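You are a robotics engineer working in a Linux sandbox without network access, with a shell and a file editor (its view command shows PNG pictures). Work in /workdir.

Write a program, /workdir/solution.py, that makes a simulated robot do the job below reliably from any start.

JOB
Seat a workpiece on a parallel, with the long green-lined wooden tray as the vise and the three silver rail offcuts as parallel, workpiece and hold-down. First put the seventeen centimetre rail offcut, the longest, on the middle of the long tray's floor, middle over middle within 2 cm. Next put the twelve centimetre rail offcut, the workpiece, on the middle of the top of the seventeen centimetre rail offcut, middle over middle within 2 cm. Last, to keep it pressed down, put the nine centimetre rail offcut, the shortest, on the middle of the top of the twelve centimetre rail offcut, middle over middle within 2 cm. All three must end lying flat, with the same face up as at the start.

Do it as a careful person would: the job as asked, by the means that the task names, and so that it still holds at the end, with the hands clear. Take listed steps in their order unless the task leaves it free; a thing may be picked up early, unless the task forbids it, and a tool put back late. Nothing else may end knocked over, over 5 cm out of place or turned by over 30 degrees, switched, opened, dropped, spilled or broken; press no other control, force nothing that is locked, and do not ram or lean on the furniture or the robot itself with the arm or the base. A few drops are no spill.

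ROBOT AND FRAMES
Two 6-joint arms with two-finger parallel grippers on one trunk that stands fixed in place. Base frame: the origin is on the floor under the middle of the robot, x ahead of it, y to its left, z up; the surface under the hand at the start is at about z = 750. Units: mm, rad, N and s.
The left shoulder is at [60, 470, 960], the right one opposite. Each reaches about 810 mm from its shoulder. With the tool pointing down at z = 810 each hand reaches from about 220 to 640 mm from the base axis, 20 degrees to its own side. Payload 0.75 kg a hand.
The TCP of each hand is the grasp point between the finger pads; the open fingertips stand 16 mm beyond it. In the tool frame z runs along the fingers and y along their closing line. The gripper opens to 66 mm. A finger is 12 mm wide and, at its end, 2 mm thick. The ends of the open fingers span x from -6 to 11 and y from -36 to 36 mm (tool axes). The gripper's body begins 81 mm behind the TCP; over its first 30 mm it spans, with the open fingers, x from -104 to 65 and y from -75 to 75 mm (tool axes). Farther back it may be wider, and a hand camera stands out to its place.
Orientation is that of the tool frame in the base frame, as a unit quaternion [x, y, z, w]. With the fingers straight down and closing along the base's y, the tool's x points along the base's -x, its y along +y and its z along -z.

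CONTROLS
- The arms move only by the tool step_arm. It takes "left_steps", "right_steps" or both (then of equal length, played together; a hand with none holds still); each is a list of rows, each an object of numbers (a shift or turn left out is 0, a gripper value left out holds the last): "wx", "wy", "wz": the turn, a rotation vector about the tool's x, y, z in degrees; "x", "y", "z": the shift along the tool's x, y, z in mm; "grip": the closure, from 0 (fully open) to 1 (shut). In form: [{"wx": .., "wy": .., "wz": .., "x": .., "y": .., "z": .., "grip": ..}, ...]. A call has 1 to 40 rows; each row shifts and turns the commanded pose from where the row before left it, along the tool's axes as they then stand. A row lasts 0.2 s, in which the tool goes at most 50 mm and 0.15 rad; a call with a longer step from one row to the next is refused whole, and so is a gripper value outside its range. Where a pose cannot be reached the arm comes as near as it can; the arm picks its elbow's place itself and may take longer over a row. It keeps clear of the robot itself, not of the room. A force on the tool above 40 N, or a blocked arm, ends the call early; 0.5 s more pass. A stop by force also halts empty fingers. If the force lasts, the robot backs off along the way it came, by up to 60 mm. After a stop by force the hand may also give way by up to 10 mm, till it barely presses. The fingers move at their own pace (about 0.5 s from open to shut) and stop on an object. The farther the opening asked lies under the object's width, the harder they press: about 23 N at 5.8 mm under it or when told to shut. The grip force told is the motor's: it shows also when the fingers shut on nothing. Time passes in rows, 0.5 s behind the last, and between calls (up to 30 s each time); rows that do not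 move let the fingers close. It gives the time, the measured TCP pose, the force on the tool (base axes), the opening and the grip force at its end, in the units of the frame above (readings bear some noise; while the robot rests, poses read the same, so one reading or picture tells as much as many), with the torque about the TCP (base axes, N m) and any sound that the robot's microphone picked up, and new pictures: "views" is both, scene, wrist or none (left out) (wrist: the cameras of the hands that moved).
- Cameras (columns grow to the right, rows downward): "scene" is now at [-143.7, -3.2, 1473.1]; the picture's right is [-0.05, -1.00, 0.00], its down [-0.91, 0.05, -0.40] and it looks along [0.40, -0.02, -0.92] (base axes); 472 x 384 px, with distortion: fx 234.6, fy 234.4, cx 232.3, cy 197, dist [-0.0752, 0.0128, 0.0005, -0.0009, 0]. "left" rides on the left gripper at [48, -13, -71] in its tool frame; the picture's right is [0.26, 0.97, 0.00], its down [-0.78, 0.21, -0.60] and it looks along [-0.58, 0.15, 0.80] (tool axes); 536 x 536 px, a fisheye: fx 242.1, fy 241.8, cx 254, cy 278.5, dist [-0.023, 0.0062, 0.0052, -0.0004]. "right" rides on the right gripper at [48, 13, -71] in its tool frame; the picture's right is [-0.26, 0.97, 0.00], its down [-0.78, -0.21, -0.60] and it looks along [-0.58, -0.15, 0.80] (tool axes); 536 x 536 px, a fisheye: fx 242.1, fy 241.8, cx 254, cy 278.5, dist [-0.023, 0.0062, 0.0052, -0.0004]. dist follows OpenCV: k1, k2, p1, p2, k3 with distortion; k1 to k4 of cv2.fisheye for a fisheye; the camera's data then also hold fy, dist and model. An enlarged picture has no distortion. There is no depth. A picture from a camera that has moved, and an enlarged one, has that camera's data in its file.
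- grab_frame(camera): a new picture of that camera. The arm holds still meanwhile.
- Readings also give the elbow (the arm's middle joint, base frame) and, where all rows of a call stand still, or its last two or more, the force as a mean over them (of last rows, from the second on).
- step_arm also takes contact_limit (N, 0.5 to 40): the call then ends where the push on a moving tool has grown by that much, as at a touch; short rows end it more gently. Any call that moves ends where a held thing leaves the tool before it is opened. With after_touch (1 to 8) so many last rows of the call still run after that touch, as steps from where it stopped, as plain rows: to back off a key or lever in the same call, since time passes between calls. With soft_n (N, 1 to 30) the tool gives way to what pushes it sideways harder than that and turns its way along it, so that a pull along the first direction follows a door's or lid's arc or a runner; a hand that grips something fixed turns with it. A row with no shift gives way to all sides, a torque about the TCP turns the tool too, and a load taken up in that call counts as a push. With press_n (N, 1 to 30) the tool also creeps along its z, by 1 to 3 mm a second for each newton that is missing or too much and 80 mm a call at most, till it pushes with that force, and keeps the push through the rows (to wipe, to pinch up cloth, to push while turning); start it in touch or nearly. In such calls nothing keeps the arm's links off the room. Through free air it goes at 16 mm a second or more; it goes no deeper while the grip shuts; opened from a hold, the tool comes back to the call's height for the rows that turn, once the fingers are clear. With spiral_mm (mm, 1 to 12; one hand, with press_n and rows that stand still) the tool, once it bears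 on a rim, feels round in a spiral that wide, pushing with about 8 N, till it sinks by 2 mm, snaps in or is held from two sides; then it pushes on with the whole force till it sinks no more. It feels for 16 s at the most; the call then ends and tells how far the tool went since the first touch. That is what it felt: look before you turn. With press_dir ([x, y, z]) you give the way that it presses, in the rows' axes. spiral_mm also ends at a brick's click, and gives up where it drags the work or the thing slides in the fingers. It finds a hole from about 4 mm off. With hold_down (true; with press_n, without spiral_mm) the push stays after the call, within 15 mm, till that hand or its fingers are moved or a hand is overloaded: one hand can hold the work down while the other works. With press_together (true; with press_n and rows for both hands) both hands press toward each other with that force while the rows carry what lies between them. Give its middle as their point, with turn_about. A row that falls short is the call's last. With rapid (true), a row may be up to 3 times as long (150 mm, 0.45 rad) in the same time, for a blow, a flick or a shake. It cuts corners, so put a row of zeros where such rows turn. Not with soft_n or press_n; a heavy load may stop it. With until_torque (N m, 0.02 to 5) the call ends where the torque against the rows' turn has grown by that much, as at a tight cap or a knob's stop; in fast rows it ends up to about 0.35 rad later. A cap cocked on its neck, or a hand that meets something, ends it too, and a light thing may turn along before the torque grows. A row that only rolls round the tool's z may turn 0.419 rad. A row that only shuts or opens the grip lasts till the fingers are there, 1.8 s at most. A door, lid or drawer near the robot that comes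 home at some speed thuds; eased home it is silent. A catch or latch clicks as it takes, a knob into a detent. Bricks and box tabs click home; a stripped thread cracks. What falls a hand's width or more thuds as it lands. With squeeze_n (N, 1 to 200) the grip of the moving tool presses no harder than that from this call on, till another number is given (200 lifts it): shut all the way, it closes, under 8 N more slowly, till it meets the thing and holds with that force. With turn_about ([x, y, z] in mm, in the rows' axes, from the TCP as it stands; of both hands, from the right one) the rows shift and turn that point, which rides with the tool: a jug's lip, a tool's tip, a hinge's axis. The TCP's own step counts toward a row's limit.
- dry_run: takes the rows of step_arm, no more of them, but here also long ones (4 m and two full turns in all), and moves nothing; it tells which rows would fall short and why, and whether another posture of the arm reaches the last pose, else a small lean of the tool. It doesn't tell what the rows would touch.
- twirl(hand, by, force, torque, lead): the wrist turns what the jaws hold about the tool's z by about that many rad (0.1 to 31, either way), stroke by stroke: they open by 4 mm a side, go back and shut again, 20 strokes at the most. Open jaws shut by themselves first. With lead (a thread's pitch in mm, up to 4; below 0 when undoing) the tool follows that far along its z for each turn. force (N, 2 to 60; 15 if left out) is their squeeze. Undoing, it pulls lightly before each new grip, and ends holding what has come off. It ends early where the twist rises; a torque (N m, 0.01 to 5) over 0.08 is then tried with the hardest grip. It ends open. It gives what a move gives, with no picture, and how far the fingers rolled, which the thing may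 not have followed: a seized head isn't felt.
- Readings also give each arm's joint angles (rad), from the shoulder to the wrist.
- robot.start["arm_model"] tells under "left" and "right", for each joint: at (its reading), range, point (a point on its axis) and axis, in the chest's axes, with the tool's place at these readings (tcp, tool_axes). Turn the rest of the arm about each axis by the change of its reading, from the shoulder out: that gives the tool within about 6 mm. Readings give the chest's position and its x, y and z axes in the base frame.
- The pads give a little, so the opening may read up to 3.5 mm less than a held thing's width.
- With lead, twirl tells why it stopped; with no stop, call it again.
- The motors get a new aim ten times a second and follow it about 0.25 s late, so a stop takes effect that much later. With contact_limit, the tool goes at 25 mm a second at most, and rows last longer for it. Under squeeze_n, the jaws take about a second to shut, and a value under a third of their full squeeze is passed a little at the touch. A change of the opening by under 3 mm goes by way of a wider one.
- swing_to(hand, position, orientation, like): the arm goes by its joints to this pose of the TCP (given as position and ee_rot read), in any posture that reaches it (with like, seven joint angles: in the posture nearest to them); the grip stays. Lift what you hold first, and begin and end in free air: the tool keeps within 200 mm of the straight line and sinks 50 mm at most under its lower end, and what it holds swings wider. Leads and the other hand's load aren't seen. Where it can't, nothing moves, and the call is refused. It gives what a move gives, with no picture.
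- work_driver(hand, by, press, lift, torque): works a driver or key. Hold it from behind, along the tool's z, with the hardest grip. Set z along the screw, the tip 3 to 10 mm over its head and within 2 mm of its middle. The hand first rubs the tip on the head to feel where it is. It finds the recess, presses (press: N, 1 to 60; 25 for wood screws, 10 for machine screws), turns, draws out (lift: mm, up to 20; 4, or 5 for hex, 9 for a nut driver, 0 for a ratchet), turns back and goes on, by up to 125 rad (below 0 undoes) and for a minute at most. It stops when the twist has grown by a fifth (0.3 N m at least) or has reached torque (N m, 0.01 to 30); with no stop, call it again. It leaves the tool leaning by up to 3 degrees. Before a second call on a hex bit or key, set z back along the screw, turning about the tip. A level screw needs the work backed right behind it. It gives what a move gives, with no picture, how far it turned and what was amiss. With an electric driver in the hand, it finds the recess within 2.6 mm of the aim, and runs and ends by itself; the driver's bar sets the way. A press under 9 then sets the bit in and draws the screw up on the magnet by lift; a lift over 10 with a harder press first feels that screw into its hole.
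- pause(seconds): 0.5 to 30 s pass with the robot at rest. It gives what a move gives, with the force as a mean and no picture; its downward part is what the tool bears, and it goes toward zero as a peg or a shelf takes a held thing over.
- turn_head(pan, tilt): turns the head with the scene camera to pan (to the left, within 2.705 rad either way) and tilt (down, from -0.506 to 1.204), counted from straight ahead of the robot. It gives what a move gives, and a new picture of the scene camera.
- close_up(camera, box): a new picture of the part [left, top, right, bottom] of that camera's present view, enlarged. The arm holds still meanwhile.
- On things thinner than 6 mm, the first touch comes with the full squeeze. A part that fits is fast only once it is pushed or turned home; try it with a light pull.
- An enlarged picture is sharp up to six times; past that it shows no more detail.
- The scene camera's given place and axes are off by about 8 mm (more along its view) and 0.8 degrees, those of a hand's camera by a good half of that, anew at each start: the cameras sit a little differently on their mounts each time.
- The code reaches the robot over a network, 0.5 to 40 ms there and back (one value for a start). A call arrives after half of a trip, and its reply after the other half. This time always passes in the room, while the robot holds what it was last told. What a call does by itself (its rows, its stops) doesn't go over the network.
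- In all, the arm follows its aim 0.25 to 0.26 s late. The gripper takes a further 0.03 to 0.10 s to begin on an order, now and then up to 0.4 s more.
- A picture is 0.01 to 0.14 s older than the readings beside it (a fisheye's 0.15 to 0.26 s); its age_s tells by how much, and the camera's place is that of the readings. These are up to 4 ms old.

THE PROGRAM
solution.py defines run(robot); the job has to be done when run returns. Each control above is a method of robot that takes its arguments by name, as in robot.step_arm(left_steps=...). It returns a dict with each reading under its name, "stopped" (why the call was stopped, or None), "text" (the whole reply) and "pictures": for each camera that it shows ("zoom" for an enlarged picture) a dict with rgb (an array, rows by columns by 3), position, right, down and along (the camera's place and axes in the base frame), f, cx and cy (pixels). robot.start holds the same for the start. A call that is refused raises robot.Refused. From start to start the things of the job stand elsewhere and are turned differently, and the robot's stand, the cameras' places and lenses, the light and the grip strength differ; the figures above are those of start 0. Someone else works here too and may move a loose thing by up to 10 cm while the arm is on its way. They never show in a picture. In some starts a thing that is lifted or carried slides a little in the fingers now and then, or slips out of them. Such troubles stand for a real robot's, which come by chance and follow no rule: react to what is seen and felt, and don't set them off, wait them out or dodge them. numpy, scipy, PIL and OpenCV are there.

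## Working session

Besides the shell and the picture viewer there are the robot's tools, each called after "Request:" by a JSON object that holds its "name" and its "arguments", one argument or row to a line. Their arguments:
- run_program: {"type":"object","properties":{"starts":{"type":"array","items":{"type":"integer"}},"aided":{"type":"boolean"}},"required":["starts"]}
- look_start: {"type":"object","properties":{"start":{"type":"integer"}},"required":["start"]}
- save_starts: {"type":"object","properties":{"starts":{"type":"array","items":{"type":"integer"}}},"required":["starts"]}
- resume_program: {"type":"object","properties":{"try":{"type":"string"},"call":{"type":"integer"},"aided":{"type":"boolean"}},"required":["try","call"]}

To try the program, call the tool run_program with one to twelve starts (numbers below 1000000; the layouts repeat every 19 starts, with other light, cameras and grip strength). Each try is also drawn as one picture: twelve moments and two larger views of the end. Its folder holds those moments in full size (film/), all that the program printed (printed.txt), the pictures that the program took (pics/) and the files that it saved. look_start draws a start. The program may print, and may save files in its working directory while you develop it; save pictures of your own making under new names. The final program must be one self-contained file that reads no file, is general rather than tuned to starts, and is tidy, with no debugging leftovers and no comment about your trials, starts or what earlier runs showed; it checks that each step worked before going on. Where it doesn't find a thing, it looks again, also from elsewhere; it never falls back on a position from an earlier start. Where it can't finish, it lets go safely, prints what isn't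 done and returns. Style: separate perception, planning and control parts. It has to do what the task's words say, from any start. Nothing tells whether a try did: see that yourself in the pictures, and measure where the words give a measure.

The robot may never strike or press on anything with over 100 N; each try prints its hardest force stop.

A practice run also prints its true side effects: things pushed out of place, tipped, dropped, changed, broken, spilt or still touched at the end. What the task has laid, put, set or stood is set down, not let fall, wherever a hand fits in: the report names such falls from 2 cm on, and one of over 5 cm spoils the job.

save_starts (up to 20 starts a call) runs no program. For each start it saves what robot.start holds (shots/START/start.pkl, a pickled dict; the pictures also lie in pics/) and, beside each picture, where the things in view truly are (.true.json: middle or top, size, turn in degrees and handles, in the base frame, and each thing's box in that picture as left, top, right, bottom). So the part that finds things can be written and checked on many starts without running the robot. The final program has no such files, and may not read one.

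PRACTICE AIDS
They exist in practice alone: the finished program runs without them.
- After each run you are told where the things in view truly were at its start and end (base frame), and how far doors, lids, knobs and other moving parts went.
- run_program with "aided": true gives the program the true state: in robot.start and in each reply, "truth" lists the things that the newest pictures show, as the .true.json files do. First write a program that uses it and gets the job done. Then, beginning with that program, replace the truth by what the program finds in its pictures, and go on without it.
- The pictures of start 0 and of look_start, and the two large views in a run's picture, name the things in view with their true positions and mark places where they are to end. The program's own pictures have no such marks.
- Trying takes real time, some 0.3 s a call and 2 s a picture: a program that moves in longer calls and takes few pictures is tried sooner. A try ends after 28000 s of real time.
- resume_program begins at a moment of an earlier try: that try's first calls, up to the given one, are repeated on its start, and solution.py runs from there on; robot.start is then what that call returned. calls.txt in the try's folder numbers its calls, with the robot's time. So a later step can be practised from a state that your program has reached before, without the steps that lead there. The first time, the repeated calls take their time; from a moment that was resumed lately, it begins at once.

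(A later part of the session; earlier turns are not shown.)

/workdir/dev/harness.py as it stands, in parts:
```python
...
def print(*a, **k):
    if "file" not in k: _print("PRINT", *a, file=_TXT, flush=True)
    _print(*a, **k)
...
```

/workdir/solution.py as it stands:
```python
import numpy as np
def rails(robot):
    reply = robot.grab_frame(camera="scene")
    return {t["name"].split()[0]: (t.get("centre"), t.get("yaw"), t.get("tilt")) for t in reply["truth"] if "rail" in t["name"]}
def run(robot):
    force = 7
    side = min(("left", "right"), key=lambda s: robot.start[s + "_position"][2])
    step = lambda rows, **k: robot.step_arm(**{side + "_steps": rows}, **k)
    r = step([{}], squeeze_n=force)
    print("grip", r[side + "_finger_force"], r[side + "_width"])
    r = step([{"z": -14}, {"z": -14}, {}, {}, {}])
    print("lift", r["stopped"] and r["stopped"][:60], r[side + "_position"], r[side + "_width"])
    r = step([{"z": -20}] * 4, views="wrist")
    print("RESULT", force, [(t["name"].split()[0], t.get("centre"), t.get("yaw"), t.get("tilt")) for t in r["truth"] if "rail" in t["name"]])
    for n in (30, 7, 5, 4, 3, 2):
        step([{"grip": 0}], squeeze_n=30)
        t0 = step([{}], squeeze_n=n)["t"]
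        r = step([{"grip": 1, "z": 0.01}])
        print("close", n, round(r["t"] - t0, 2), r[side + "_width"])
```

```bash
cd /workdir; for r in 043_start62 043_start66 043_start67 044_start79 052_start104 053_start79; do grep -B1 'row 5 .*held thing' runs/$r/trace.txt | grep feel | cut -c1-60 | sed "s/^/$r/"; done
cat > dev/gripexp.tpl <<'EOF'
import numpy as np
def run(robot):
    force = FORCE
    side = min(("left", "right"), key=lambda s: robot.start[s + "_position"][2])
    step = lambda rows, **k: robot.step_arm(**{side + "_steps": rows}, **k)
    def near(r):
        rails = [t for t in r["truth"] if "rail" in t["name"] and t.get("centre")]
        return min(rails, key=lambda t: np.hypot(*(np.array(t["centre"]) - r[side + "_position"])[:2]))
    r0 = step([{}], squeeze_n=force, views="wrist"); a = near(r0)
    r = step([{"z": -13}, {"z": -13}, {}, {}, {}])
    if not r["stopped"]: r = step([{}] * 8)
    drift = np.array(r[side + "_position"]) - r0[side + "_position"]
    b = near(step([{"z": -20}] * 4, views="wrist")); yaw = np.radians(a["yaw"]); across = np.array([np.cos(yaw), np.sin(yaw), 0])
    print("RESULT", force, "N", r0[side + "_finger_force"], "out", bool(r["stopped"]), "across", round((np.array(b["centre"]) - a["centre"]) @ across, 1), "hand", round(drift @ across, 1), "up", round(drift[2]), "z", a["centre"][2], b["centre"][2], "yaw", a["yaw"], b["yaw"], "tilt", b.get("tilt"))
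EOF
sed 's/FORCE/7/' dev/gripexp.tpl > solution.py
```

```text
043_start62   c119 t182 l at [390.5 275.  783.1] err [-0.2 -1.  -3.4] d
043_start66   c111 t159 l at [334.1 144.6 791.5] err [-0.5 -0.9 -2.7] d
043_start67   c147 t222 l at [298.3 161.3 787.7] err [ 0.3 -0.9  0.7] d
044_start79   c128 t193 l at [417.1 324.9 786.9] err [ 1.3 -0.2 -0.2] d
052_start104   c65 t100 r at [ 437.7 -295.3  784.7] err [3.3 1.8 0.1] dq
052_start104   c91 t146 r at [ 437.4 -289.1  781.8] err [ 1.5 -0.  -1.2]
053_start79   c27 t38 r at [257.8  27.3 788. ] err [ 0.5  0.1 -0.7] dq 
053_start79   c262 t440 r at [277.9 -18.1 783.8] err [-0.8  0.4 -2.6] d
```

```bash
cd /workdir; ls dev; cat dev/build.sh; wc -l dev/p*.py; cat dev/gripexp.tpl
```

```text
__pycache__
a.png
after_stop.py
b.png
build.sh
cam.py
cmp.py
crop.py
data.py
drop.py
ed.py
ev.sh
final_v11.py
gripexp.tpl
harness.py
lay.py
m0.png
m1.png
m2.png
m3.png
mont.py
old
ov.py
p0_head.py
p1_perc.py
p2_plan.py
p3_ctrl.py
pa.py
pb.py
probe1.py
probe2.py
probe3.py
raw.py
show.py
slips.py
state.py
t1.py
t10.py
t11.py
t12.py
t13.py
t14.py
t15.py
t16.py
t17.py
t18.py
t19.py
t2.py
t20.py
t21.py
t22.py
t23.pkl
t23.py
t24.py
t24b.py
t25.py
t26.py
t27.py
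t28.py
t29.py
t3.py
t30.py
t31.py
t32.py
t33.py
t34.py
t35.py
t36.py
t37.py
t4.py
t5.py
t6.py
t7.py
t8.py
t9.py
tiltcheck.py
touch.py
tr.py
traystat.py
unused.py
v1.py
v2.py
v3.py
v4.py
v5.py
v6.py
#!/bin/bash
cd /workdir
cat dev/p0_head.py dev/p1_perc.py dev/p2_plan.py dev/p3_ctrl.py > solution.py
for extra in "$@"; do cat dev/$extra.py >> solution.py; done
python -m py_compile solution.py && wc -l solution.py
  109 dev/p0_head.py
  478 dev/p1_perc.py
  237 dev/p2_plan.py
  721 dev/p3_ctrl.py
    8 dev/pa.py
    5 dev/pb.py
   24 dev/probe1.py
   22 dev/probe2.py
   18 dev/probe3.py
 1622 total
import numpy as np
def run(robot):
    force = FORCE
    side = min(("left", "right"), key=lambda s: robot.start[s + "_position"][2])
    step = lambda rows, **k: robot.step_arm(**{side + "_steps": rows}, **k)
    def near(r):
        rails = [t for t in r["truth"] if "rail" in t["name"] and t.get("centre")]
        return min(rails, key=lambda t: np.hypot(*(np.array(t["centre"]) - r[side + "_position"])[:2]))
    r0 = step([{}], squeeze_n=force, views="wrist"); a = near(r0)
    r = step([{"z": -13}, {"z": -13}, {}, {}, {}])
    if not r["stopped"]: r = step([{}] * 8)
    drift = np.array(r[side + "_position"]) - r0[side + "_position"]
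    b = near(step([{"z": -20}] * 4, views="wrist")); yaw = np.radians(a["yaw"]); across = np.array([np.cos(yaw), np.sin(yaw), 0])
    print("RESULT", force, "N", r0[side + "_finger_force"], "out", bool(r["stopped"]), "across", round((np.array(b["centre"]) - a["centre"]) @ across, 1), "hand", round(drift @ across, 1), "up", round(drift[2]), "z", a["centre"][2], b["centre"][2], "yaw", a["yaw"], b["yaw"], "tilt", b.get("tilt"))
```

```bash
cd /workdir; cat dev/p0_head.py dev/p1_perc.py
```

```text
"""Seat a workpiece on a parallel: stack three rail offcuts in the middle of the long tray.

The head camera finds the tray and the rails roughly. The hand cameras then fit models of
them to the edges in their pictures and guide each grasp and each set-down.

Lengths are mm and angles rad. A pose is a 4x4 matrix. A rail's frame lies in its middle and
the tray's in the middle of its floor, each with x along its length and z up.
"""
from dataclasses import dataclass, replace
from itertools import islice, product

import cv2
import numpy as np
from scipy.ndimage import gaussian_filter1d, maximum_filter1d
from scipy.optimize import least_squares
from scipy.spatial.transform import Rotation

LENGTHS = (170, 120, 90)            # the rails, from the bottom of the stack up
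SIDE = 25.0                         # a rail's width and height
HALF = SIDE / 2
SLOT = 3.6                          # half the width of the slot in each face of a rail
TABLE_Z = 750.0
FLOOR_Z = 755.0                     # the tray's floor
FLOOR_HALF = (117.0, 57.0)
TRAY_HALF = (125.0, 65.0)
RIM = 11.0                          # the rim's height over the floor
JAW_MAX = 66.0
DEG = np.pi / 180
FLIP = np.diag([-1.0, -1.0, 1.0, 1.0])   # a rail or the tray, end for end


class Trouble(Exception):
    """A step did not work; the text tells what was seen or felt."""


# ----------------------------------------------------------------------------- geometry

def make_pose(position=(0, 0, 0), turn=(0, 0, 0)):
    """The pose of a position and a rotation vector."""
    pose = np.eye(4)
    pose[:3, :3] = cv2.Rodrigues(np.array(turn, float))[0]
    pose[:3, 3] = position
    return pose


def level_pose(position, heading):
    return make_pose(position, (0, 0, heading))


def inverse(pose):
    result = np.eye(4)
    result[:3, :3] = pose[:3, :3].T
    result[:3, 3] = -pose[:3, :3].T @ pose[:3, 3]
    return result


def carry(pose, points):
    """Points given in the frame of the pose, in the outer frame."""
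    return np.asarray(points, float) @ pose[:3, :3].T + pose[:3, 3]


def raised(pose, height):
    return make_pose((0, 0, height)) @ pose


def heading_of(pose):
    return np.arctan2(pose[1, 0], pose[0, 0])


def tilt_of(pose):
    return np.arccos(np.clip(pose[2, 2], -1, 1))


def levelled(pose):
    return level_pose(pose[:3, 3], heading_of(pose))


def aligned(pose, other):
    """The pose or its end-for-end twin, whichever points more like the other pose."""
    return pose if pose[:3, 0] @ other[:3, 0] >= 0 else pose @ FLIP


def turn_between(start, goal):
    """The rotation vector, in the outer frame, that turns start into goal."""
    return Rotation.from_matrix(goal[:3, :3] @ start[:3, :3].T).as_rotvec()


def distance(one, other):
    """The horizontal distance of two poses."""
    return float(np.hypot(*(one[:2, 3] - other[:2, 3])))


def straight_path(start, goal, step, turn_step):
    """Evenly spaced poses after start, up to and with goal."""
    shift, turn = goal[:3, 3] - start[:3, 3], turn_between(start, goal)
    count = max(1, int(np.ceil(max(np.linalg.norm(shift) / step,
                                   np.linalg.norm(turn) / turn_step))))
    path = []
    for part in np.arange(1, count + 1) / count:
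        pose = make_pose(turn=turn * part) @ start
        pose[:3, 3] = start[:3, 3] + shift * part
        path.append(pose)
    return path


def grid(*axes):
    """All combinations of the values, one in each row."""
    return np.array(list(product(*axes)), float)


# --------------------------------------------------------------------------- perception

# Outline of a fingertip as the hand camera sees it: tool x, distance behind the pad, tool z.
FINGER_OUTLINE = np.array([(-5.6, 0, -8.0), (-1.3, 0, 16.0), (8.0, 0, 16.0),
                           (8.0, 2.8, 16.0), (13.3, 11.8, -8.0)])
FISHEYE_RADIUS = 262                # px; a hand camera's picture is dark beyond
FAINTEST_EDGE = 0.05                # step in log brightness that still counts as an edge
FAINTEST_END = 0.035                # step at a rail's end over another rail; gloss stays below it
FAINTEST_LINING = 0.09              # step to the tray's green; a wall's shade stays below it
BARE_SLOPE = 0.025                  # log brightness per mm; grain and gloss stay below it


@dataclass
class Play:
    """How a rail may lie off the pose at which it is expected, and what proves it there."""
    offsets: np.ndarray             # the shifts and turns that are tried
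    slack: tuple                    # how far beyond them it may be off: along, up, and in pitch
    ends: int                       # how many of its ends must show
    least_merit: float


LYING = Play(grid(np.linspace(-20, 20, 15), np.linspace(-21, 21, 33), np.linspace(-9, 9, 7),
                  [0], [0], np.linspace(-3, 3, 3) * DEG), (20, 8, 6 * DEG), 1, 0.78)
GRIPPED = Play(grid([0], np.linspace(-3, 3, 7), np.linspace(-10, 4, 8),
                    [0], np.linspace(-15, 15, 11) * DEG, [0]), (0.5, 8, 6 * DEG), 0, 0.7)
STACKED = Play(grid(np.linspace(-12, 12, 13), np.linspace(-7, 7, 15), [0],
                    [0], [0], np.linspace(-6, 6, 7) * DEG), (20, 1, 0.3 * DEG), 1, 0.75)


def sample(image, pixels):
    """The image's values at these pixels, which may come in any shape."""
    flat = pixels.reshape(-1, 2).astype(np.float32)
    padded = np.resize(flat, (-(-len(flat) // 1024), 1024, 2))
    values = cv2.remap(image, padded, None, cv2.INTER_LINEAR, borderMode=cv2.BORDER_REPLICATE)
    layers = image.shape[2:]
    return values.reshape(-1, *layers)[:len(flat)].reshape(pixels.shape[:-1] + layers)


class View:
    """A picture with its lens and its camera's pose."""

    def __init__(self, picture):
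        axes = np.column_stack([picture["right"], picture["down"], picture["along"]])
        self.pose = make_pose(picture["position"], Rotation.from_matrix(axes).as_rotvec())
        self.focal = np.array([picture["f"], picture.get("fy", picture["f"])])
        self.centre = np.array([picture["cx"], picture["cy"]])
        self.fisheye = picture.get("model") == "fisheye"
        self.dist = np.array(picture.get("dist", np.zeros(5)), float)
        colours = cv2.GaussianBlur(np.asarray(picture["rgb"], np.float32), (0, 0), 0.9)
        self.red, self.green, self.blue = cv2.split(np.log(colours + 12))
        self.light = np.log(colours.min(axis=2) + 12)      # silver outshines any colour here
        self.lining = self.green - self.red                # the tray's green against its wood
        self.colour = np.ptp([self.red, self.green, self.blue], axis=0)
        self.outline = np.dstack([self.light, -0.5 * self.light, -self.colour])   # on any ground
        self.clear = np.zeros_like(self.light)      # 1 where nothing hides the table
        self.clear[2:-2, 2:-2] = 1
        if self.fisheye:
            rows, columns = np.indices(self.light.shape)
            outside = np.hypot(columns - self.centre[0], rows - self.centre[1]) > FISHEYE_RADIUS
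            self.clear[outside] = 0

    def project(self, points):
        """The pixels of points in the base frame."""
        local = (np.asarray(points, float) - self.pose[:3, 3]) @ self.pose[:3, :3]
        if self.fisheye:
            radius = np.hypot(local[..., 0], local[..., 1]) + 1e-9
            angle = np.arctan2(radius, local[..., 2])
            flat = local[..., :2] * (angle * self._stretch(angle) / radius)[..., None]
        else:
            flat = local[..., :2] / np.maximum(local[..., 2:], 1.0)
            square = (flat ** 2).sum(axis=-1, keepdims=True)
            flat = flat * (1 + self.dist[0] * square + self.dist[1] * square ** 2)
        return flat * self.focal + self.centre

    def _stretch(self, angle):
        return np.polyval([*self.dist[3::-1], 1], np.minimum(angle, 1.3) ** 2)

    def sees(self, pixels):
        return sample(self.clear, pixels) > 0.99

    def hide(self, corners):
        """Marks the convex body with these corners as standing in the way of the view."""
        share = np.linspace(0, 1, 8)[:, None, None, None]
        pixels = self.project(share * corners[:, None] + (1 - share) * corners[None])
        hull = cv2.convexHull(pixels.reshape(-1, 2).astype(np.int32))
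        cv2.fillConvexPoly(self.clear, hull, 0)
        cv2.polylines(self.clear, [hull], True, 0, 5)

    def plan_pixels(self, frame, xs, ys):
        """The pixels of a grid in the frame's xy plane, with x down the rows."""
        x, y = np.meshgrid(xs, ys, indexing="ij")
        return self.project(carry(frame, np.stack([x, y, np.zeros_like(x)], axis=-1)))


@dataclass
class Edges:
    """Points on a thing's straight edges, in its own frame."""
    points: np.ndarray
    along: np.ndarray
    rising: np.ndarray              # across the edge, toward its side of higher values
    group: np.ndarray

    @staticmethod
    def of(lines, spacing):
        """Samples lines given as (start, end, rising, group)."""
        rows = []
        for start, end, rising, group in lines:
            start, end = np.array(start, float), np.array(end, float)
            length = np.linalg.norm(end - start)
            count = max(4, int(length / spacing))
            rows += [(start + (end - start) * (i + 0.5) / count, (end - start) / length,
                      rising, group) for i in range(count)]
        return Edges(*map(np.array, zip(*rows)))

    def in_view(self, view, pose):
        """Each point's pixel, its edge's normal in the picture, and pixels per mm across it."""
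        pixels = view.project(carry(pose, self.points))
        tangent = view.project(carry(pose, self.points + self.along)) - pixels
        normal = tangent[:, ::-1] * (1, -1) / np.linalg.norm(tangent, axis=1, keepdims=True)
        scale = ((view.project(carry(pose, self.points + self.rising)) - pixels) * normal).sum(1)
        return pixels, normal * np.sign(scale)[:, None], np.abs(scale)


@dataclass
class Fit:
    pose: np.ndarray
    support: dict                   # per group of edges, the share of points borne out
    shown: dict                     # per group of edges, the share of points in view


def rail_edges(length, spacing=4.0):
    """The borders of the two bright bands on top of a rail."""
    end = length / 2
    lines = []
    for side in (-1, 1):
        for y, rising, group in ((HALF, -1, "side"), (SLOT, 1, "slot")):
            lines.append(((2 - end, side * y, HALF), (end - 2, side * y, HALF),
                          (0, side * rising, 0), group))
        for x, group in ((-end, "back"), (end, "front")):
            lines.append(((x, side * (SLOT + 1), HALF), (x, side * (HALF - 1), HALF),
                          (-np.sign(x), 0, 0), group))
    return Edges.of(lines, spacing)


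def tray_edges(eye):
    """The border of the green as seen from eye (tray frame): a wall's foot, or the rim's top."""
    lines = []
    for axis, side in product((0, 1), (-1, 1)):
        outward, along = np.eye(3)[axis] * side, np.eye(3)[1 - axis]
        middle = outward * FLOOR_HALF[axis]
        if eye @ outward > FLOOR_HALF[axis]:
            middle[2] = RIM - 1
        reach = along * (FLOOR_HALF[1 - axis] - 8)
        lines.append((middle - reach, middle + reach, -outward, ("end", "side")[axis]))
    return Edges.of(lines, 3.0)


def finger_outline(width, side):
    x, behind, z = FINGER_OUTLINE.T
    return np.column_stack([x, side * (width / 2 + behind), z])


def finger_edges(width):
    lines = []
    for side in (-1, 1):
        heel, far, near, outer, back = finger_outline(width, side)
        lines += [(heel, far, (-1, 0, 0), side), (far, near, (0, -side, 0), side),
                  (outer, back, (1, 0, 0), side)]
    return Edges.of(lines, 1.2)


def hide_fingers(view, tool, width):
    for side in (-1, 1):
        heel, far, near, outer, back = finger_outline(width, side)
        roots = [far + 3 * (heel - far), outer + 3 * (back - outer) + (8, 0, 0)]
        view.hide(carry(tool, [far, near, outer, *roots]))


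def hide_rail(view, rail, length):
    view.hide(carry(rail, grid((-length / 2, length / 2), (-HALF, HALF), (-HALF, HALF))))


def nearest_edges(image, pixels, normal, reach):
    """How far along its normal (px) each pixel's edge lies, and how strong it is there."""
    steps = np.arange(-reach.max() - 1.5, reach.max() + 1.6, 0.5)
    line = pixels[:, None] + normal[:, None] * steps[:, None]
    beside = (normal[:, ::-1] * (1.2, -1.2))[:, None]
    profile = sum(sample(image, line + k * beside) for k in (-1, 0, 1)) / 3
    rise, steps = np.atleast_3d(profile[:, 4:] - profile[:, :-4]).max(axis=2), steps[2:-2]
    weight = np.clip(1 - 0.5 * (steps / reach[:, None]) ** 2, 0, 1)
    weight[np.abs(steps) > reach[:, None]] = 0
    peak = (rise[:, 1:-1] >= rise[:, :-2]) & (rise[:, 1:-1] > rise[:, 2:])
    merit = (np.sqrt(np.maximum(rise, 0)) * weight)[:, 1:-1] * peak
    rows, best = np.arange(len(pixels)), merit.argmax(axis=1)
    before, at, after = (rise[rows, best + k] for k in range(3))
    fraction = np.clip(0.5 * (after - before) / np.maximum(2 * at - before - after, 1e-6), -1, 1)
    return steps[best + 1] + 0.5 * fraction, np.where(merit[rows, best] > 0, at, 0)


def fit_edges(view, image, edges, guess, spread, reaches, faintest=FAINTEST_EDGE, margin=0):
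    """Moves a model from its guessed pose onto the edges of the image.

    spread tells how far the guess may be off along and about the model's own axes, reaches
    how far (mm) from the model edges are sought in each round. An edge that is not found
    counts as hidden where less than margin (px) of its higher side is in view.
    """
    spread, state, pose = np.array(spread, float), np.zeros(6), guess

    def pose_at(values):
        return guess @ make_pose(*np.split(values * spread, 2))

    def misfit(values):
        off = ((view.project(carry(pose_at(values), edges.points[used])) - aim) * across).sum(1)
        return np.concatenate([off * np.sqrt(weight), values * 1.5])

    for reach in reaches:
        pixels, normal, scale = edges.in_view(view, pose)
        span = np.clip(reach * scale, 2.0, 30.0)
        offset, strength = nearest_edges(image, pixels, normal, span)
        used = view.sees(pixels) & (strength > faintest)
        if used.sum() < 12:
            break
        aim, across = (pixels + normal * offset[:, None])[used], normal[used]
        weight = np.ones(used.sum())
        for _ in range(3):
            state = least_squares(misfit, state, method="lm", max_nfev=30).x
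            off = misfit(state)[:-6] / np.sqrt(weight)
            weight = 1 / (1 + (off / (0.3 * span[used])) ** 2) ** 2
        pose = pose_at(state)
    pixels, normal, scale = edges.in_view(view, pose)
    offset, strength = nearest_edges(image, pixels, normal, np.clip(1.5 * scale, 2.5, 30.0))
    found = (strength > faintest) & (np.abs(offset) < np.maximum(1.2, 0.8 * scale))
    shown = view.sees(pixels) & (found | view.sees(pixels + margin * normal))
    groups = {name: edges.group == name for name in set(edges.group.tolist())}
    support = {name: (found & shown)[of].sum() / max(shown[of].sum(), 1)
               for name, of in groups.items()}
    return Fit(pose, support, {name: shown[of].mean() for name, of in groups.items()})


def best_match(view, image, edges, guess, offsets):
    """The guess, shifted and turned by that offset which best puts the model on edges."""
    poses = np.array([guess @ make_pose(offset[:3], offset[3:]) for offset in offsets])
    smooth = cv2.GaussianBlur(image, (0, 0), 1.5)
    sizes = {name: (edges.group == name).sum() for name in set(edges.group.tolist())}
    weight = np.array([sizes[name] ** -0.5 for name in edges.group.tolist()])
    normal = edges.in_view(view, guess)[1]
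    pixels = view.project(np.einsum("kij,nj->kni", poses[:, :3, :3], edges.points)
                          + poses[:, None, :3, 3])
    rise = sample(smooth, pixels + 2 * normal) - sample(smooth, pixels - 2 * normal)
    merit = np.tanh(np.atleast_3d(rise).max(axis=2) / 0.2) * view.sees(pixels)
    return poses[(merit @ weight).argmax()]


def see_fingers(view, tool, width):
    """The tool's pose that puts the fingertips where the picture shows them, or None."""
    edges = finger_edges(width)
    offsets = grid(range(-13, 14), range(-12, 13), range(-16, 17, 2), [0], [0], [0])
    guess = best_match(view, view.green, edges, tool, offsets)
    fit = fit_edges(view, view.green, edges, guess, (4, 4, 4, *[0.3 * DEG] * 3), (2, 1.5, 1))
    return fit.pose if min(fit.support.values()) > 0.6 else None


def guess_tray(view, middle, reach):
    """The level pose for which most green-to-wood borders around middle vote."""
    step = 2.0
    ticks = np.arange(-reach, reach + step, step)
    pixels = view.plan_pixels(make_pose((*middle, FLOOR_Z)), ticks, ticks)
    greenness = np.minimum(view.green - view.red, view.green - view.blue)
    green = cv2.GaussianBlur((sample(greenness, pixels) > 0.17).astype(np.float32), (0, 0), 1.5)
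    wood = (sample(view.red - view.blue, pixels) > 0.2) & view.sees(pixels)
    slope = np.stack(np.gradient(green), axis=-1)
    border = (np.abs(green - 0.5) < 0.2) & (cv2.dilate(wood.astype(np.uint8), np.ones((5, 5))) > 0)
    points = ticks[np.argwhere(border)]
    inward = slope[border] / (np.linalg.norm(slope[border], axis=1, keepdims=True) + 1e-9)
    best, best_votes = None, 60
    for heading in np.arange(0, np.pi, 1.5 * DEG):
        axes = level_pose((0, 0, 0), heading)[:2, :2]
        local, facing = points @ axes, inward @ axes
        place, votes, among = np.zeros(2), 0, np.ones(len(points), bool)
        for axis in (1, 0):
            voters = among & (np.abs(facing[:, axis]) > 0.96)
            asked = local[voters, axis] + np.sign(facing[voters, axis]) * FLOOR_HALF[axis]
            tally = np.histogram(asked, np.append(ticks, ticks[-1] + step) - step / 2)[0]
            tally = gaussian_filter1d(tally.astype(float), 2.5) * 2.5 * np.sqrt(2 * np.pi)
            place[axis], votes = ticks[tally.argmax()], votes + tally.max()
            among = np.abs(local[:, axis] - place[axis]) < FLOOR_HALF[axis]
        if votes > best_votes:
            best, best_votes = level_pose((*(middle + axes @ place), FLOOR_Z), heading), votes
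    return best


def fit_tray(view, guess, slack, reaches, needs_end=True):
    """The tray's pose near the guess, or None. slack: how far height and tilt may be off.

    The stack may hide much of one side; the ends then make up for it. Where no end is needed
    and they are hardly in view, the tray keeps its place along its length.
    """
    edges = tray_edges(carry(inverse(guess), view.pose[:3, 3]))
    in_view = view.sees(edges.in_view(view, guess)[0])
    endless = not needs_end and in_view[edges.group == "end"].mean() < 0.3
    spread = 0.5 if endless else 30, 30, slack[0], slack[1], slack[1], 10 * DEG
    fit = fit_edges(view, view.lining, edges, guess, spread, reaches, FAINTEST_LINING, margin=8)
    ends = fit.support["end"] * fit.shown["end"]
    sides = fit.shown["side"] > 0.15 and fit.support["side"] > 0.65 - ends / 5
    return fit.pose if sides and (endless or ends > 0.06 and fit.support["end"] > 0.45) else None


def find_tray(view, middle, reach, slack):
    guess = guess_tray(view, np.array(middle, float), reach)
    return None if guess is None else fit_tray(view, guess, slack, (15, 10, 6, 3, 2))


def match_tray(view, guess, slack):
    """The tray's pose within some cm of the guess, or None. One corner in view is enough."""
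    edges = tray_edges(carry(inverse(guess), view.pose[:3, 3]))
    offsets = grid(range(-36, 37, 2), range(-24, 25, 2), [0], [0], [0], np.arange(-6, 7, 3) * DEG)
    match = best_match(view, view.lining, edges, guess, offsets)
    return fit_tray(view, match, slack, (10, 6, 3, 2))


def stripe_evidence(plan):
    """Per cell of a plan (1 mm cells), how much the row around it looks like a rail's top."""
    rise = np.tanh(gaussian_filter1d(plan, 1.0, axis=1, order=1) / 0.05)
    up, down = maximum_filter1d(rise, 3, axis=1), maximum_filter1d(-rise, 3, axis=1)
    outer = np.minimum(np.roll(up, 12, axis=1), np.roll(down, -12, axis=1))
    slot = np.minimum(np.roll(down, 3, axis=1), np.roll(up, -3, axis=1))
    return 0.55 * outer + 0.45 * slot


def stripe_candidates(view, middle, z, reach, most=8):
    """Level poses, in the plane at height z, of places that look like part of a rail's top."""
    ticks = np.arange(-reach, reach + 1.0)
    pixels = view.plan_pixels(make_pose((*middle, z)), ticks, ticks)
    grey = (view.sees(pixels) & (sample(view.colour, pixels) < 0.4)).astype(np.float32)
    plan = np.dstack([sample(view.light, pixels), cv2.blur(grey, (15, 15))])
    size, found = int(2.83 * reach) | 1, []
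    for heading in np.arange(0, np.pi, 4 * DEG):
        axes = level_pose((0, 0, 0), heading)[:2, :2]
        back = np.column_stack([axes[::-1, ::-1], reach - axes[::-1].sum(axis=1) * (size // 2)])
        turned = cv2.warpAffine(plan, back, (size, size),
                                flags=cv2.INTER_LINEAR | cv2.WARP_INVERSE_MAP)
        merit = stripe_evidence(cv2.blur(turned[..., 0], (1, 9))) * (turned[..., 1] > 0.8)
        merit = cv2.blur(merit, (1, 70))
        for cell in np.argwhere((merit > 0.5) & (merit == cv2.dilate(merit, np.ones((41, 9))))):
            place = middle + axes @ (cell - size // 2)
            found.append((merit[tuple(cell)], level_pose((*place, z), heading)))
    kept = []
    for _, pose in sorted(found, key=lambda entry: -entry[0]):
        offsets = (np.abs(carry(inverse(other), pose[:3, 3])) for other in kept)
        if len(kept) < most and not any(x < 45 and y < 6 for x, y, _ in offsets):
            kept.append(pose)
    return kept


def sloped(view, stripe, slope):
    """The pose that climbs by this angle and that the view shows on the same line as the stripe."""
    along, across = stripe[:3, 0] + (0, 0, np.tan(slope)), stripe[:3, 1]
    normal = np.cross(stripe[:3, 0], stripe[:3, 3] - view.pose[:3, 3])
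    x, y, z = along - across * (along @ normal) / (across @ normal)
    pitch = make_pose(turn=(0, -np.arctan2(z, np.hypot(x, y)), 0))
    return level_pose(stripe[:3, 3], np.arctan2(y, x)) @ pitch


def slide_to_ends(view, stripe, length, scales):
    """The pose of a rail of this length on a stripe; it may look smaller or larger by scales."""
    best, best_merit = None, -np.inf
    xs, ys = np.arange(-220, 221.0), np.arange(-18, 19.0)
    bands = (np.abs(ys) > SLOT + 1) & (np.abs(ys) < HALF - 1)
    for turn in np.arange(-4, 4.1, 1.0) * DEG:
        frame = stripe @ level_pose((0, 0, 0), turn)
        plan = sample(view.light, view.plan_pixels(frame, xs, ys))
        total = np.cumsum(stripe_evidence(cv2.blur(plan, (1, 3)))[:, len(ys) // 2])
        rise = np.tanh(gaussian_filter1d(plan[:, bands].mean(axis=1), 1.2, order=1) / 0.08)
        for span in sorted({round(length * scale) for scale in scales}):
            first = np.arange(len(xs) // 2 - span, len(xs) // 2)
            last = first + span
            beyond = total[first - 3] - total[first - 18] + total[last + 18] - total[last + 3]
            ends = np.maximum(rise, -rise / 2)[first] + np.maximum(-rise, rise / 2)[last]
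            merit = 2 * (total[last] - total[first]) / span - beyond / 30 + ends / 2
            if merit.max() > best_merit:
                best_merit, best = merit.max(), frame.copy()
                top = carry(frame, (xs[first[merit.argmax()]] + span / 2, 0, 0))
                eye = view.pose[:3, 3]
                best[:3, 3] = eye + (top - eye) * length / span - HALF * frame[:3, 2]
    return best


def fit_rail(view, image, guess, length, slack, reaches):
    """Fits a rail near the guess. slack: how far it may be off along, up, and in pitch."""
    along, up, pitch = slack
    return fit_edges(view, image, rail_edges(length), guess,
                     (along, 20, up, 0.1 * DEG, pitch, 10 * DEG), reaches)


def rail_merit(fit, ends):
    """From 0 to 1, how well the picture bears out a rail and so many of its ends."""
    tips = sorted((fit.support[end] * (fit.shown[end] > 0.4) for end in ("back", "front")),
                  reverse=True)[:ends]
    if fit.shown["side"] < 0.2 or min([fit.support["side"], *tips]) < 0.5:
        return 0.0
    lines = 0.6 * fit.support["side"] + 0.4 * fit.support["slot"]
    return 0.75 * lines + 0.25 * np.mean(tips) if tips else lines


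def find_rails(view, middle, reach, tops, lengths, slopes=(0,)):
    """The poses, by length, of the rails around middle whose top lies near one of tops."""
    scales = np.arange(0.88, 1.13, 0.04) if view.fisheye else np.arange(0.96, 1.09, 0.03)
    slack = 20, 8, (6 if view.fisheye else 0.5) * DEG
    candidates = []
    for top in tops:
        stripes = stripe_candidates(view, np.array(middle), top, reach)
        for stripe, length, slope in product(stripes, lengths, slopes):
            guess = slide_to_ends(view, sloped(view, stripe, slope), length, scales)
            fit = fit_rail(view, view.outline, guess, length, slack, (4, 3, 2, 1.5))
            candidates.append((rail_merit(fit, ends=2), length, fit.pose))
    found = {}
    for merit, length, pose in sorted(candidates, key=lambda entry: -entry[0]):
        if merit > (0.88 if tilt_of(pose) < 10 * DEG else 0.92) and pose[2, 3] > TABLE_Z - 25:
            found.setdefault(length, pose)
    return found


def track_rail(view, guess, length, play):
    """The pose of a rail that is within this play of the guess, or None.

    A fit may be drawn to the edge of a rail beneath, so the guess itself competes too.
    """
    def merit(fit):
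        return 10 * rail_merit(fit, play.ends) + rail_merit(fit, play.ends + 1)

    image = view.light if play is STACKED else view.outline
    match = best_match(view, image, rail_edges(length), guess, play.offsets)
    fits = [fit_rail(view, image, start, length, play.slack, reaches)
            for start, reaches in ((guess, (3, 2, 1.5)), (match, (3, 2, 1.5)), (guess, ()))]
    best = max(fits, key=merit)
    return best.pose if rail_merit(best, play.ends) > play.least_merit else None


def shows_ends(view, rail, length):
    """Whether some edge, bright or dark, crosses a rail's top near each of its ends in view."""
    top, bands = raised(rail, HALF), (-10, -8, -6, 6, 8, 10)
    for end in (-length / 2, length / 2):
        pixels = view.plan_pixels(top, end + np.arange(-5, 6), bands)
        profile = sample(view.outline, pixels).mean(axis=1)
        if view.sees(pixels).all() and np.abs(profile[2:] - profile[:-2]).max() < FAINTEST_END:
            return False
    return True


def find_stacked(view, seat, length):
    """The pose of a rail on this seat, or None.

    From above, the rail below looks much the same; but it runs on where this one would end,
    and a fit that may sink goes down to it.
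    """
    rail = track_rail(view, seat, length, STACKED)
    if rail is None or not shows_ends(view, rail, length):
        return None
    free = fit_rail(view, view.light, rail, length, (20, 15, 0.3 * DEG), (4, 3, 2, 1.5))
    return rail if abs(free.pose[2, 3] - seat[2, 3]) < HALF else None


def is_missing(view, rail, length):
    """Whether the view shows that a rail, of which little may be in sight, is not there."""
    fit = fit_edges(view, view.light, rail_edges(length, 1.0), rail,
                    (3, 3, 0.3, 0.1 * DEG, 0.1 * DEG, 0.1 * DEG), (4, 3, 2))
    return fit.shown["side"] * length > 4 and sum(fit.support.values()) < 1


def is_bare(view, frame, half_length, half_width):
    """Whether no edge of anything crosses this rectangle of the frame's xy plane."""
    pixels = view.plan_pixels(frame, np.arange(-half_length, half_length + 1.0),
                              np.arange(-half_width, half_width + 1.0))
    plans = (cv2.GaussianBlur(sample(channel, pixels), (0, 0), 2)
             for channel in (view.red, view.green, view.blue))
    steepest = max(np.hypot(*np.gradient(plan)).max() for plan in plans)
    return view.sees(pixels).all() and steepest < BARE_SLOPE
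```

```bash
cd /workdir; cat dev/p2_plan.py
```

```text
# ----------------------------------------------------------------------------- planning

PAD = np.array([3.0, 0.0, 6.0])     # the middle of the pads' contact, in the tool frame
DOWN = np.diag([-1.0, 1.0, -1.0, 1.0])   # fingers down, camera looking ahead along x
SHOULDER, ELBOW, WRIST = 1, 2, 4    # places in the list of an arm's six joints
ROOM, LEAST_ROOM = 0.095, 0.06      # that a plan leaves to the joints' stops
PITCHES = np.array([0, 5, 10, 15, 20, 25, 30, -5, -10]) * DEG
LEANS = np.arange(0, 31, 5) * DEG
APPROACH = 110.0                    # the hand comes and goes along its fingers for so long
CARRY_GAP = 22.0                    # between a carried rail and the top of the stack
HOVER_GAP = 11.0                    # under a rail that is being lined up with its seat
LOWEST_CARRY = TABLE_Z + 42 + HALF  # clears the small things on the table
SPOT_GAP = 40.0                     # from the tray's wall to a rail that is laid aside


class Chain:
    """An arm's kinematics, from the model that the robot gives."""

    def __init__(self, model, chest):
        self.live = [i for i, axis in enumerate(model["axis"]) if any(axis)]
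        axes = np.array(model["axis"])[self.live] @ chest[:3, :3].T
        self.axes = axes / np.linalg.norm(axes, axis=1, keepdims=True)
        self.points = carry(chest, np.array(model["point"])[self.live])
        self.rest = np.array(model["at"])[self.live]
        self.low, self.high = np.array(model["range"])[self.live].T
        turn = Rotation.from_matrix(np.array(model["tool_axes"]).T).as_rotvec()
        self.tool = chest @ make_pose(model["tcp"], turn)
        self.shoulder = self.points[SHOULDER]
        self.wrist = carry(inverse(self.tool), self.points[WRIST])
        links = np.diff(self.points[[SHOULDER, ELBOW, WRIST]], axis=0)
        self.span = np.linalg.norm(links, axis=1).sum()

    def _links(self, joints):
        links = [np.eye(4)]
        for axis, point, angle in zip(self.axes, self.points, joints - self.rest):
            step = make_pose(turn=axis * angle)
            step[:3, 3] = point - step[:3, :3] @ point
            links.append(links[-1] @ step)
        return np.array(links[1:])

    def pose(self, joints):
        return self._links(joints)[-1] @ self.tool

    def solve(self, pose, seed):
        """The joint angles near seed that give this pose, or None."""
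        if np.linalg.norm(carry(pose, self.wrist) - self.shoulder) > self.span:
            return None
        joints = np.array(seed, float)
        for _ in range(30):
            links = self._links(joints)
            now = links[-1] @ self.tool
            error = np.concatenate([pose[:3, 3] - now[:3, 3], 200 * turn_between(now, pose)])
            if np.abs(error).max() < 0.02:
                return (joints + np.pi) % (2 * np.pi) - np.pi
            axes = np.einsum("kij,kj->ki", links[:, :3, :3], self.axes)
            points = np.einsum("kij,kj->ki", links[:, :3, :3], self.points) + links[:, :3, 3]
            jacobian = np.hstack([np.cross(axes, now[:3, 3] - points), 200 * axes]).T
            step = np.linalg.lstsq(jacobian, error, rcond=1e-4)[0]
            joints += step * min(1, 0.4 / np.abs(step[:-1]).max(initial=1e-9))
        return None

    def allows(self, joints, room):
        """Whether the joints keep this room to their stops and from being stretched out."""
        return (joints is not None and min(joints[ELBOW] - 0.3, joints[WRIST]) > 5 * room
                and (joints > self.low + room).all() and (joints < self.high - room).all())


@dataclass
class Plan:
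    """How one arm moves a rail from start to goal. The hand faces along the rail's x."""
    arm: "Arm"
    start: np.ndarray
    goal: np.ndarray
    seat: np.ndarray                # where the rail belongs in the end; the goal may be a stop
    room: float                     # that the joints keep to their stops
    pitch: float                    # the fingers point ahead by this much, to reach farther
    lean: float = 0.0               # and aside at the start, to get under the robot's deck
    askew: float = 35 * DEG         # the least angle at which the rail crosses the tray's rim

    @property
    def to_seat(self):
        return distance(self.goal, self.seat) < 1

    def hand(self, rail, back=0.0):
        """The hand's pose that grips this rail's middle, or one so far back from it."""
        grip = make_pose((0, 0, 2.5 + 14 * np.tan(abs(self.lean))), (0, -self.pitch, 0))
        return rail @ grip @ DOWN @ make_pose(-PAD - (0, 0, back))

    @property
    def taken(self):
        """The rail's pose once the fingers, which may lean, have turned it square to them."""
        return self.start @ make_pose(turn=(self.lean, 0, 0))

    def aloft(self, rail):
        """The pose over this one at which the rail is carried: low, but clear of the stack."""
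        level = round((self.seat[2, 3] - FLOOR_Z - HALF) / SIDE)
        axis = np.outer(np.linspace(-0.5, 0.5, 21), (LENGTHS[level], 0, 0))
        local = np.abs(carry(inverse(self.seat) @ rail, axis))
        heights = [LOWEST_CARRY, self.start[2, 3] + CARRY_GAP]
        for below, length in enumerate(LENGTHS[:level]):
            gap = np.hypot(np.maximum(local[:, 0] - length / 2, 0), local[:, 1] / 2).min()
            over = self.seat[2, 3] - (level - below - 1) * SIDE + CARRY_GAP
            heights.append(over - max(gap - HALF, 0))
        return at_height(rail, max(heights))

    def stops(self):
        """The corners of the rail's way, up to one from which the camera sees the tray's end.

        A rail that slips and lands along an edge rolls onto another face. So it crosses the
        rim at an angle, and it comes over the stack lengthwise.
        """
        stops = [self.goal @ make_pose((-20 - 150 * self.pitch, 0, 0))] if self.to_seat else []
        if stops and self.seat[2, 3] > FLOOR_Z + SIDE and distance(self.start, self.seat) > 40:
            stops.insert(0, self.goal @ make_pose((-TRAY_HALF[0] - 25, 0, 0)))
        stops = stops or [self.goal]
        lifted = levelled(self.taken @ make_pose((0, 0, APPROACH)))
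        stops = [lifted, *across_rim(lifted, stops[0], self.seat, self.askew), *stops]
        return [self.aloft(stop) for stop in stops]

    def way(self):
        """The carried rail's poses, close together, through all the stops."""
        stops = self.stops()
        legs = (straight_path(start, goal, 18, 0.08) for start, goal in zip(stops, stops[1:]))
        return [stops[0], *(self.aloft(rail) for leg in legs for rail in leg)]

    def route(self):
        """The hand's poses, from the approach to the retreat."""
        rails = [self.taken, *self.stops(), self.aloft(self.goal), self.goal]
        return [self.hand(self.taken, APPROACH), *map(self.hand, rails),
                self.hand(self.goal, APPROACH)]

    def strain(self):
        """How awkward the arm's postures are on the route; inf if it cannot take them."""
        postures = []
        for hand in self.route():
            postures.append(self.arm.posture(hand, postures[-1] if postures else None, self.room))
            if postures[-1] is None:
                return np.inf
        postures = np.array(postures)
        if np.abs(np.diff(postures, axis=0)).max() > 0.9 * np.pi:
            return np.inf
        roll = postures[:, -1]
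        return (max(6 * self.pitch, -12 * self.pitch) + 1 / postures[:, ELBOW].min()
                + 0.15 * np.abs(roll).max() + 0.2 * np.abs(np.diff(roll)).sum())


def at_height(pose, z):
    return level_pose((*pose[:2, 3], z), heading_of(pose))


def across_rim(start, goal, tray, angle):
    """The pose, if one is needed, that turns a rail across the rim where its way leads in."""
    for pose in straight_path(start, at_height(goal, start[2, 3]), 4, 1):
        local = inverse(tray) @ pose
        inside = TRAY_HALF - np.abs(local[:2, 3])
        if inside.min() > 12:
            break
        if inside.min() > 4:
            wall = inside.argmin()
            nose_in = -np.sign(local[wall, 3] * local[wall, 1])
            lacking = angle - np.arcsin(-np.sign(local[wall, 3]) * local[wall, 0])
            turned = pose @ level_pose((0, 0, 0), nose_in * lacking)
            return [turned] if 0 < lacking < 1.8 * angle else []
    return []


def vantage(arm, point, height):
    """A hand pose from which the camera sees this point, clear of the fingers, or None."""
    way = np.asarray(point) - arm.chain.shoulder[:2]
    facing = level_pose((*point, TABLE_Z), np.arctan2(way[1], way[0]))
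    for pitch in np.arange(0, 51, 5) * DEG:
        hand = facing @ make_pose(turn=(0, -pitch, 0)) @ make_pose((38, 0, height)) @ DOWN
        if arm.posture(hand, room=ROOM) is not None:
            return hand
    return None


def transfers(arms, start, goal, seat, room=ROOM):
    """The ways, easiest first, in which these arms can carry a rail from start to goal."""
    plans = []
    for arm, first, last in product(arms, (start, start @ FLIP), (goal, goal @ FLIP)):
        pitched = (Plan(arm, first, last, seat, room, pitch) for pitch in PITCHES)
        plans += islice((plan for plan in pitched if plan.strain() < np.inf), 1)
    return sorted(plans, key=Plan.strain)


def relays(arm, arms, start, spots, seat, room):
    """The ways, easiest first, to those spots from which one of the arms can reach the seat."""
    pairs = []
    for spot in spots:
        there = transfers([arm], start, spot, seat, room)[:1]
        pairs += product(there, transfers(arms, spot, seat, seat, room)[:1] if there else [])
    return [there for there, _ in sorted(pairs, key=lambda pair: sum(map(Plan.strain, pair)))]


def first_workable(plans, passed=0):
    """The first plan that keeps clear of the robot, leaning away from it if need be, or None.

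    So many plans are passed over and come last.
    """
    plans = list(np.roll(plans[:4], -passed))
    tight = [replace(plan, askew=0.0, lean=-plan.start[0, 1] * angle,
                     pitch=max(plan.pitch - plan.start[0, 0] * angle, PITCHES.min()))
             for angle, plan in product(LEANS, plans)]
    for plan in plans + tight:
        if plan.strain() < np.inf and plan.arm.keeps_clear(plan.route()):
            return plan
    return None


def spots_around_tray():
    """Poses in the tray's frame where a rail might be laid on the table, next to a wall."""
    spots = []
    for quarter, side in product((0, 1), (0, 2)):
        wall = level_pose((0, 0, TABLE_Z + HALF - FLOOR_Z), (quarter + side) * np.pi / 2)
        slides = np.arange(-90, 91, 30) if quarter == 0 else (-30, 0, 30)
        spots += [wall @ make_pose((x, TRAY_HALF[1 - quarter] + SPOT_GAP, 0)) for x in slides]
    return spots


def is_seated(rail, seat):
    """Whether a rail lies flat on its seat, well within the job's 2 cm and safe from tipping."""
    along, across, up = np.abs(carry(inverse(seat), rail[:3, 3]))
    return along < 13 and across < 6 and up < 7 and tilt_of(rail) < 6 * DEG


def resting(rail):
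    """A measured rail, taken as level unless it clearly lies aslant."""
    return levelled(rail) if tilt_of(rail) < 6 * DEG else rail


def misalignment(rail, seat):
    """How far (mm) a rail over its seat is off across it, or in the lie of its ends."""
    local = np.abs(inverse(seat) @ rail)
    return max(local[0, 3] / 2, local[1, 3], 40 * local[1, 0], 30 * local[2, 0])
```

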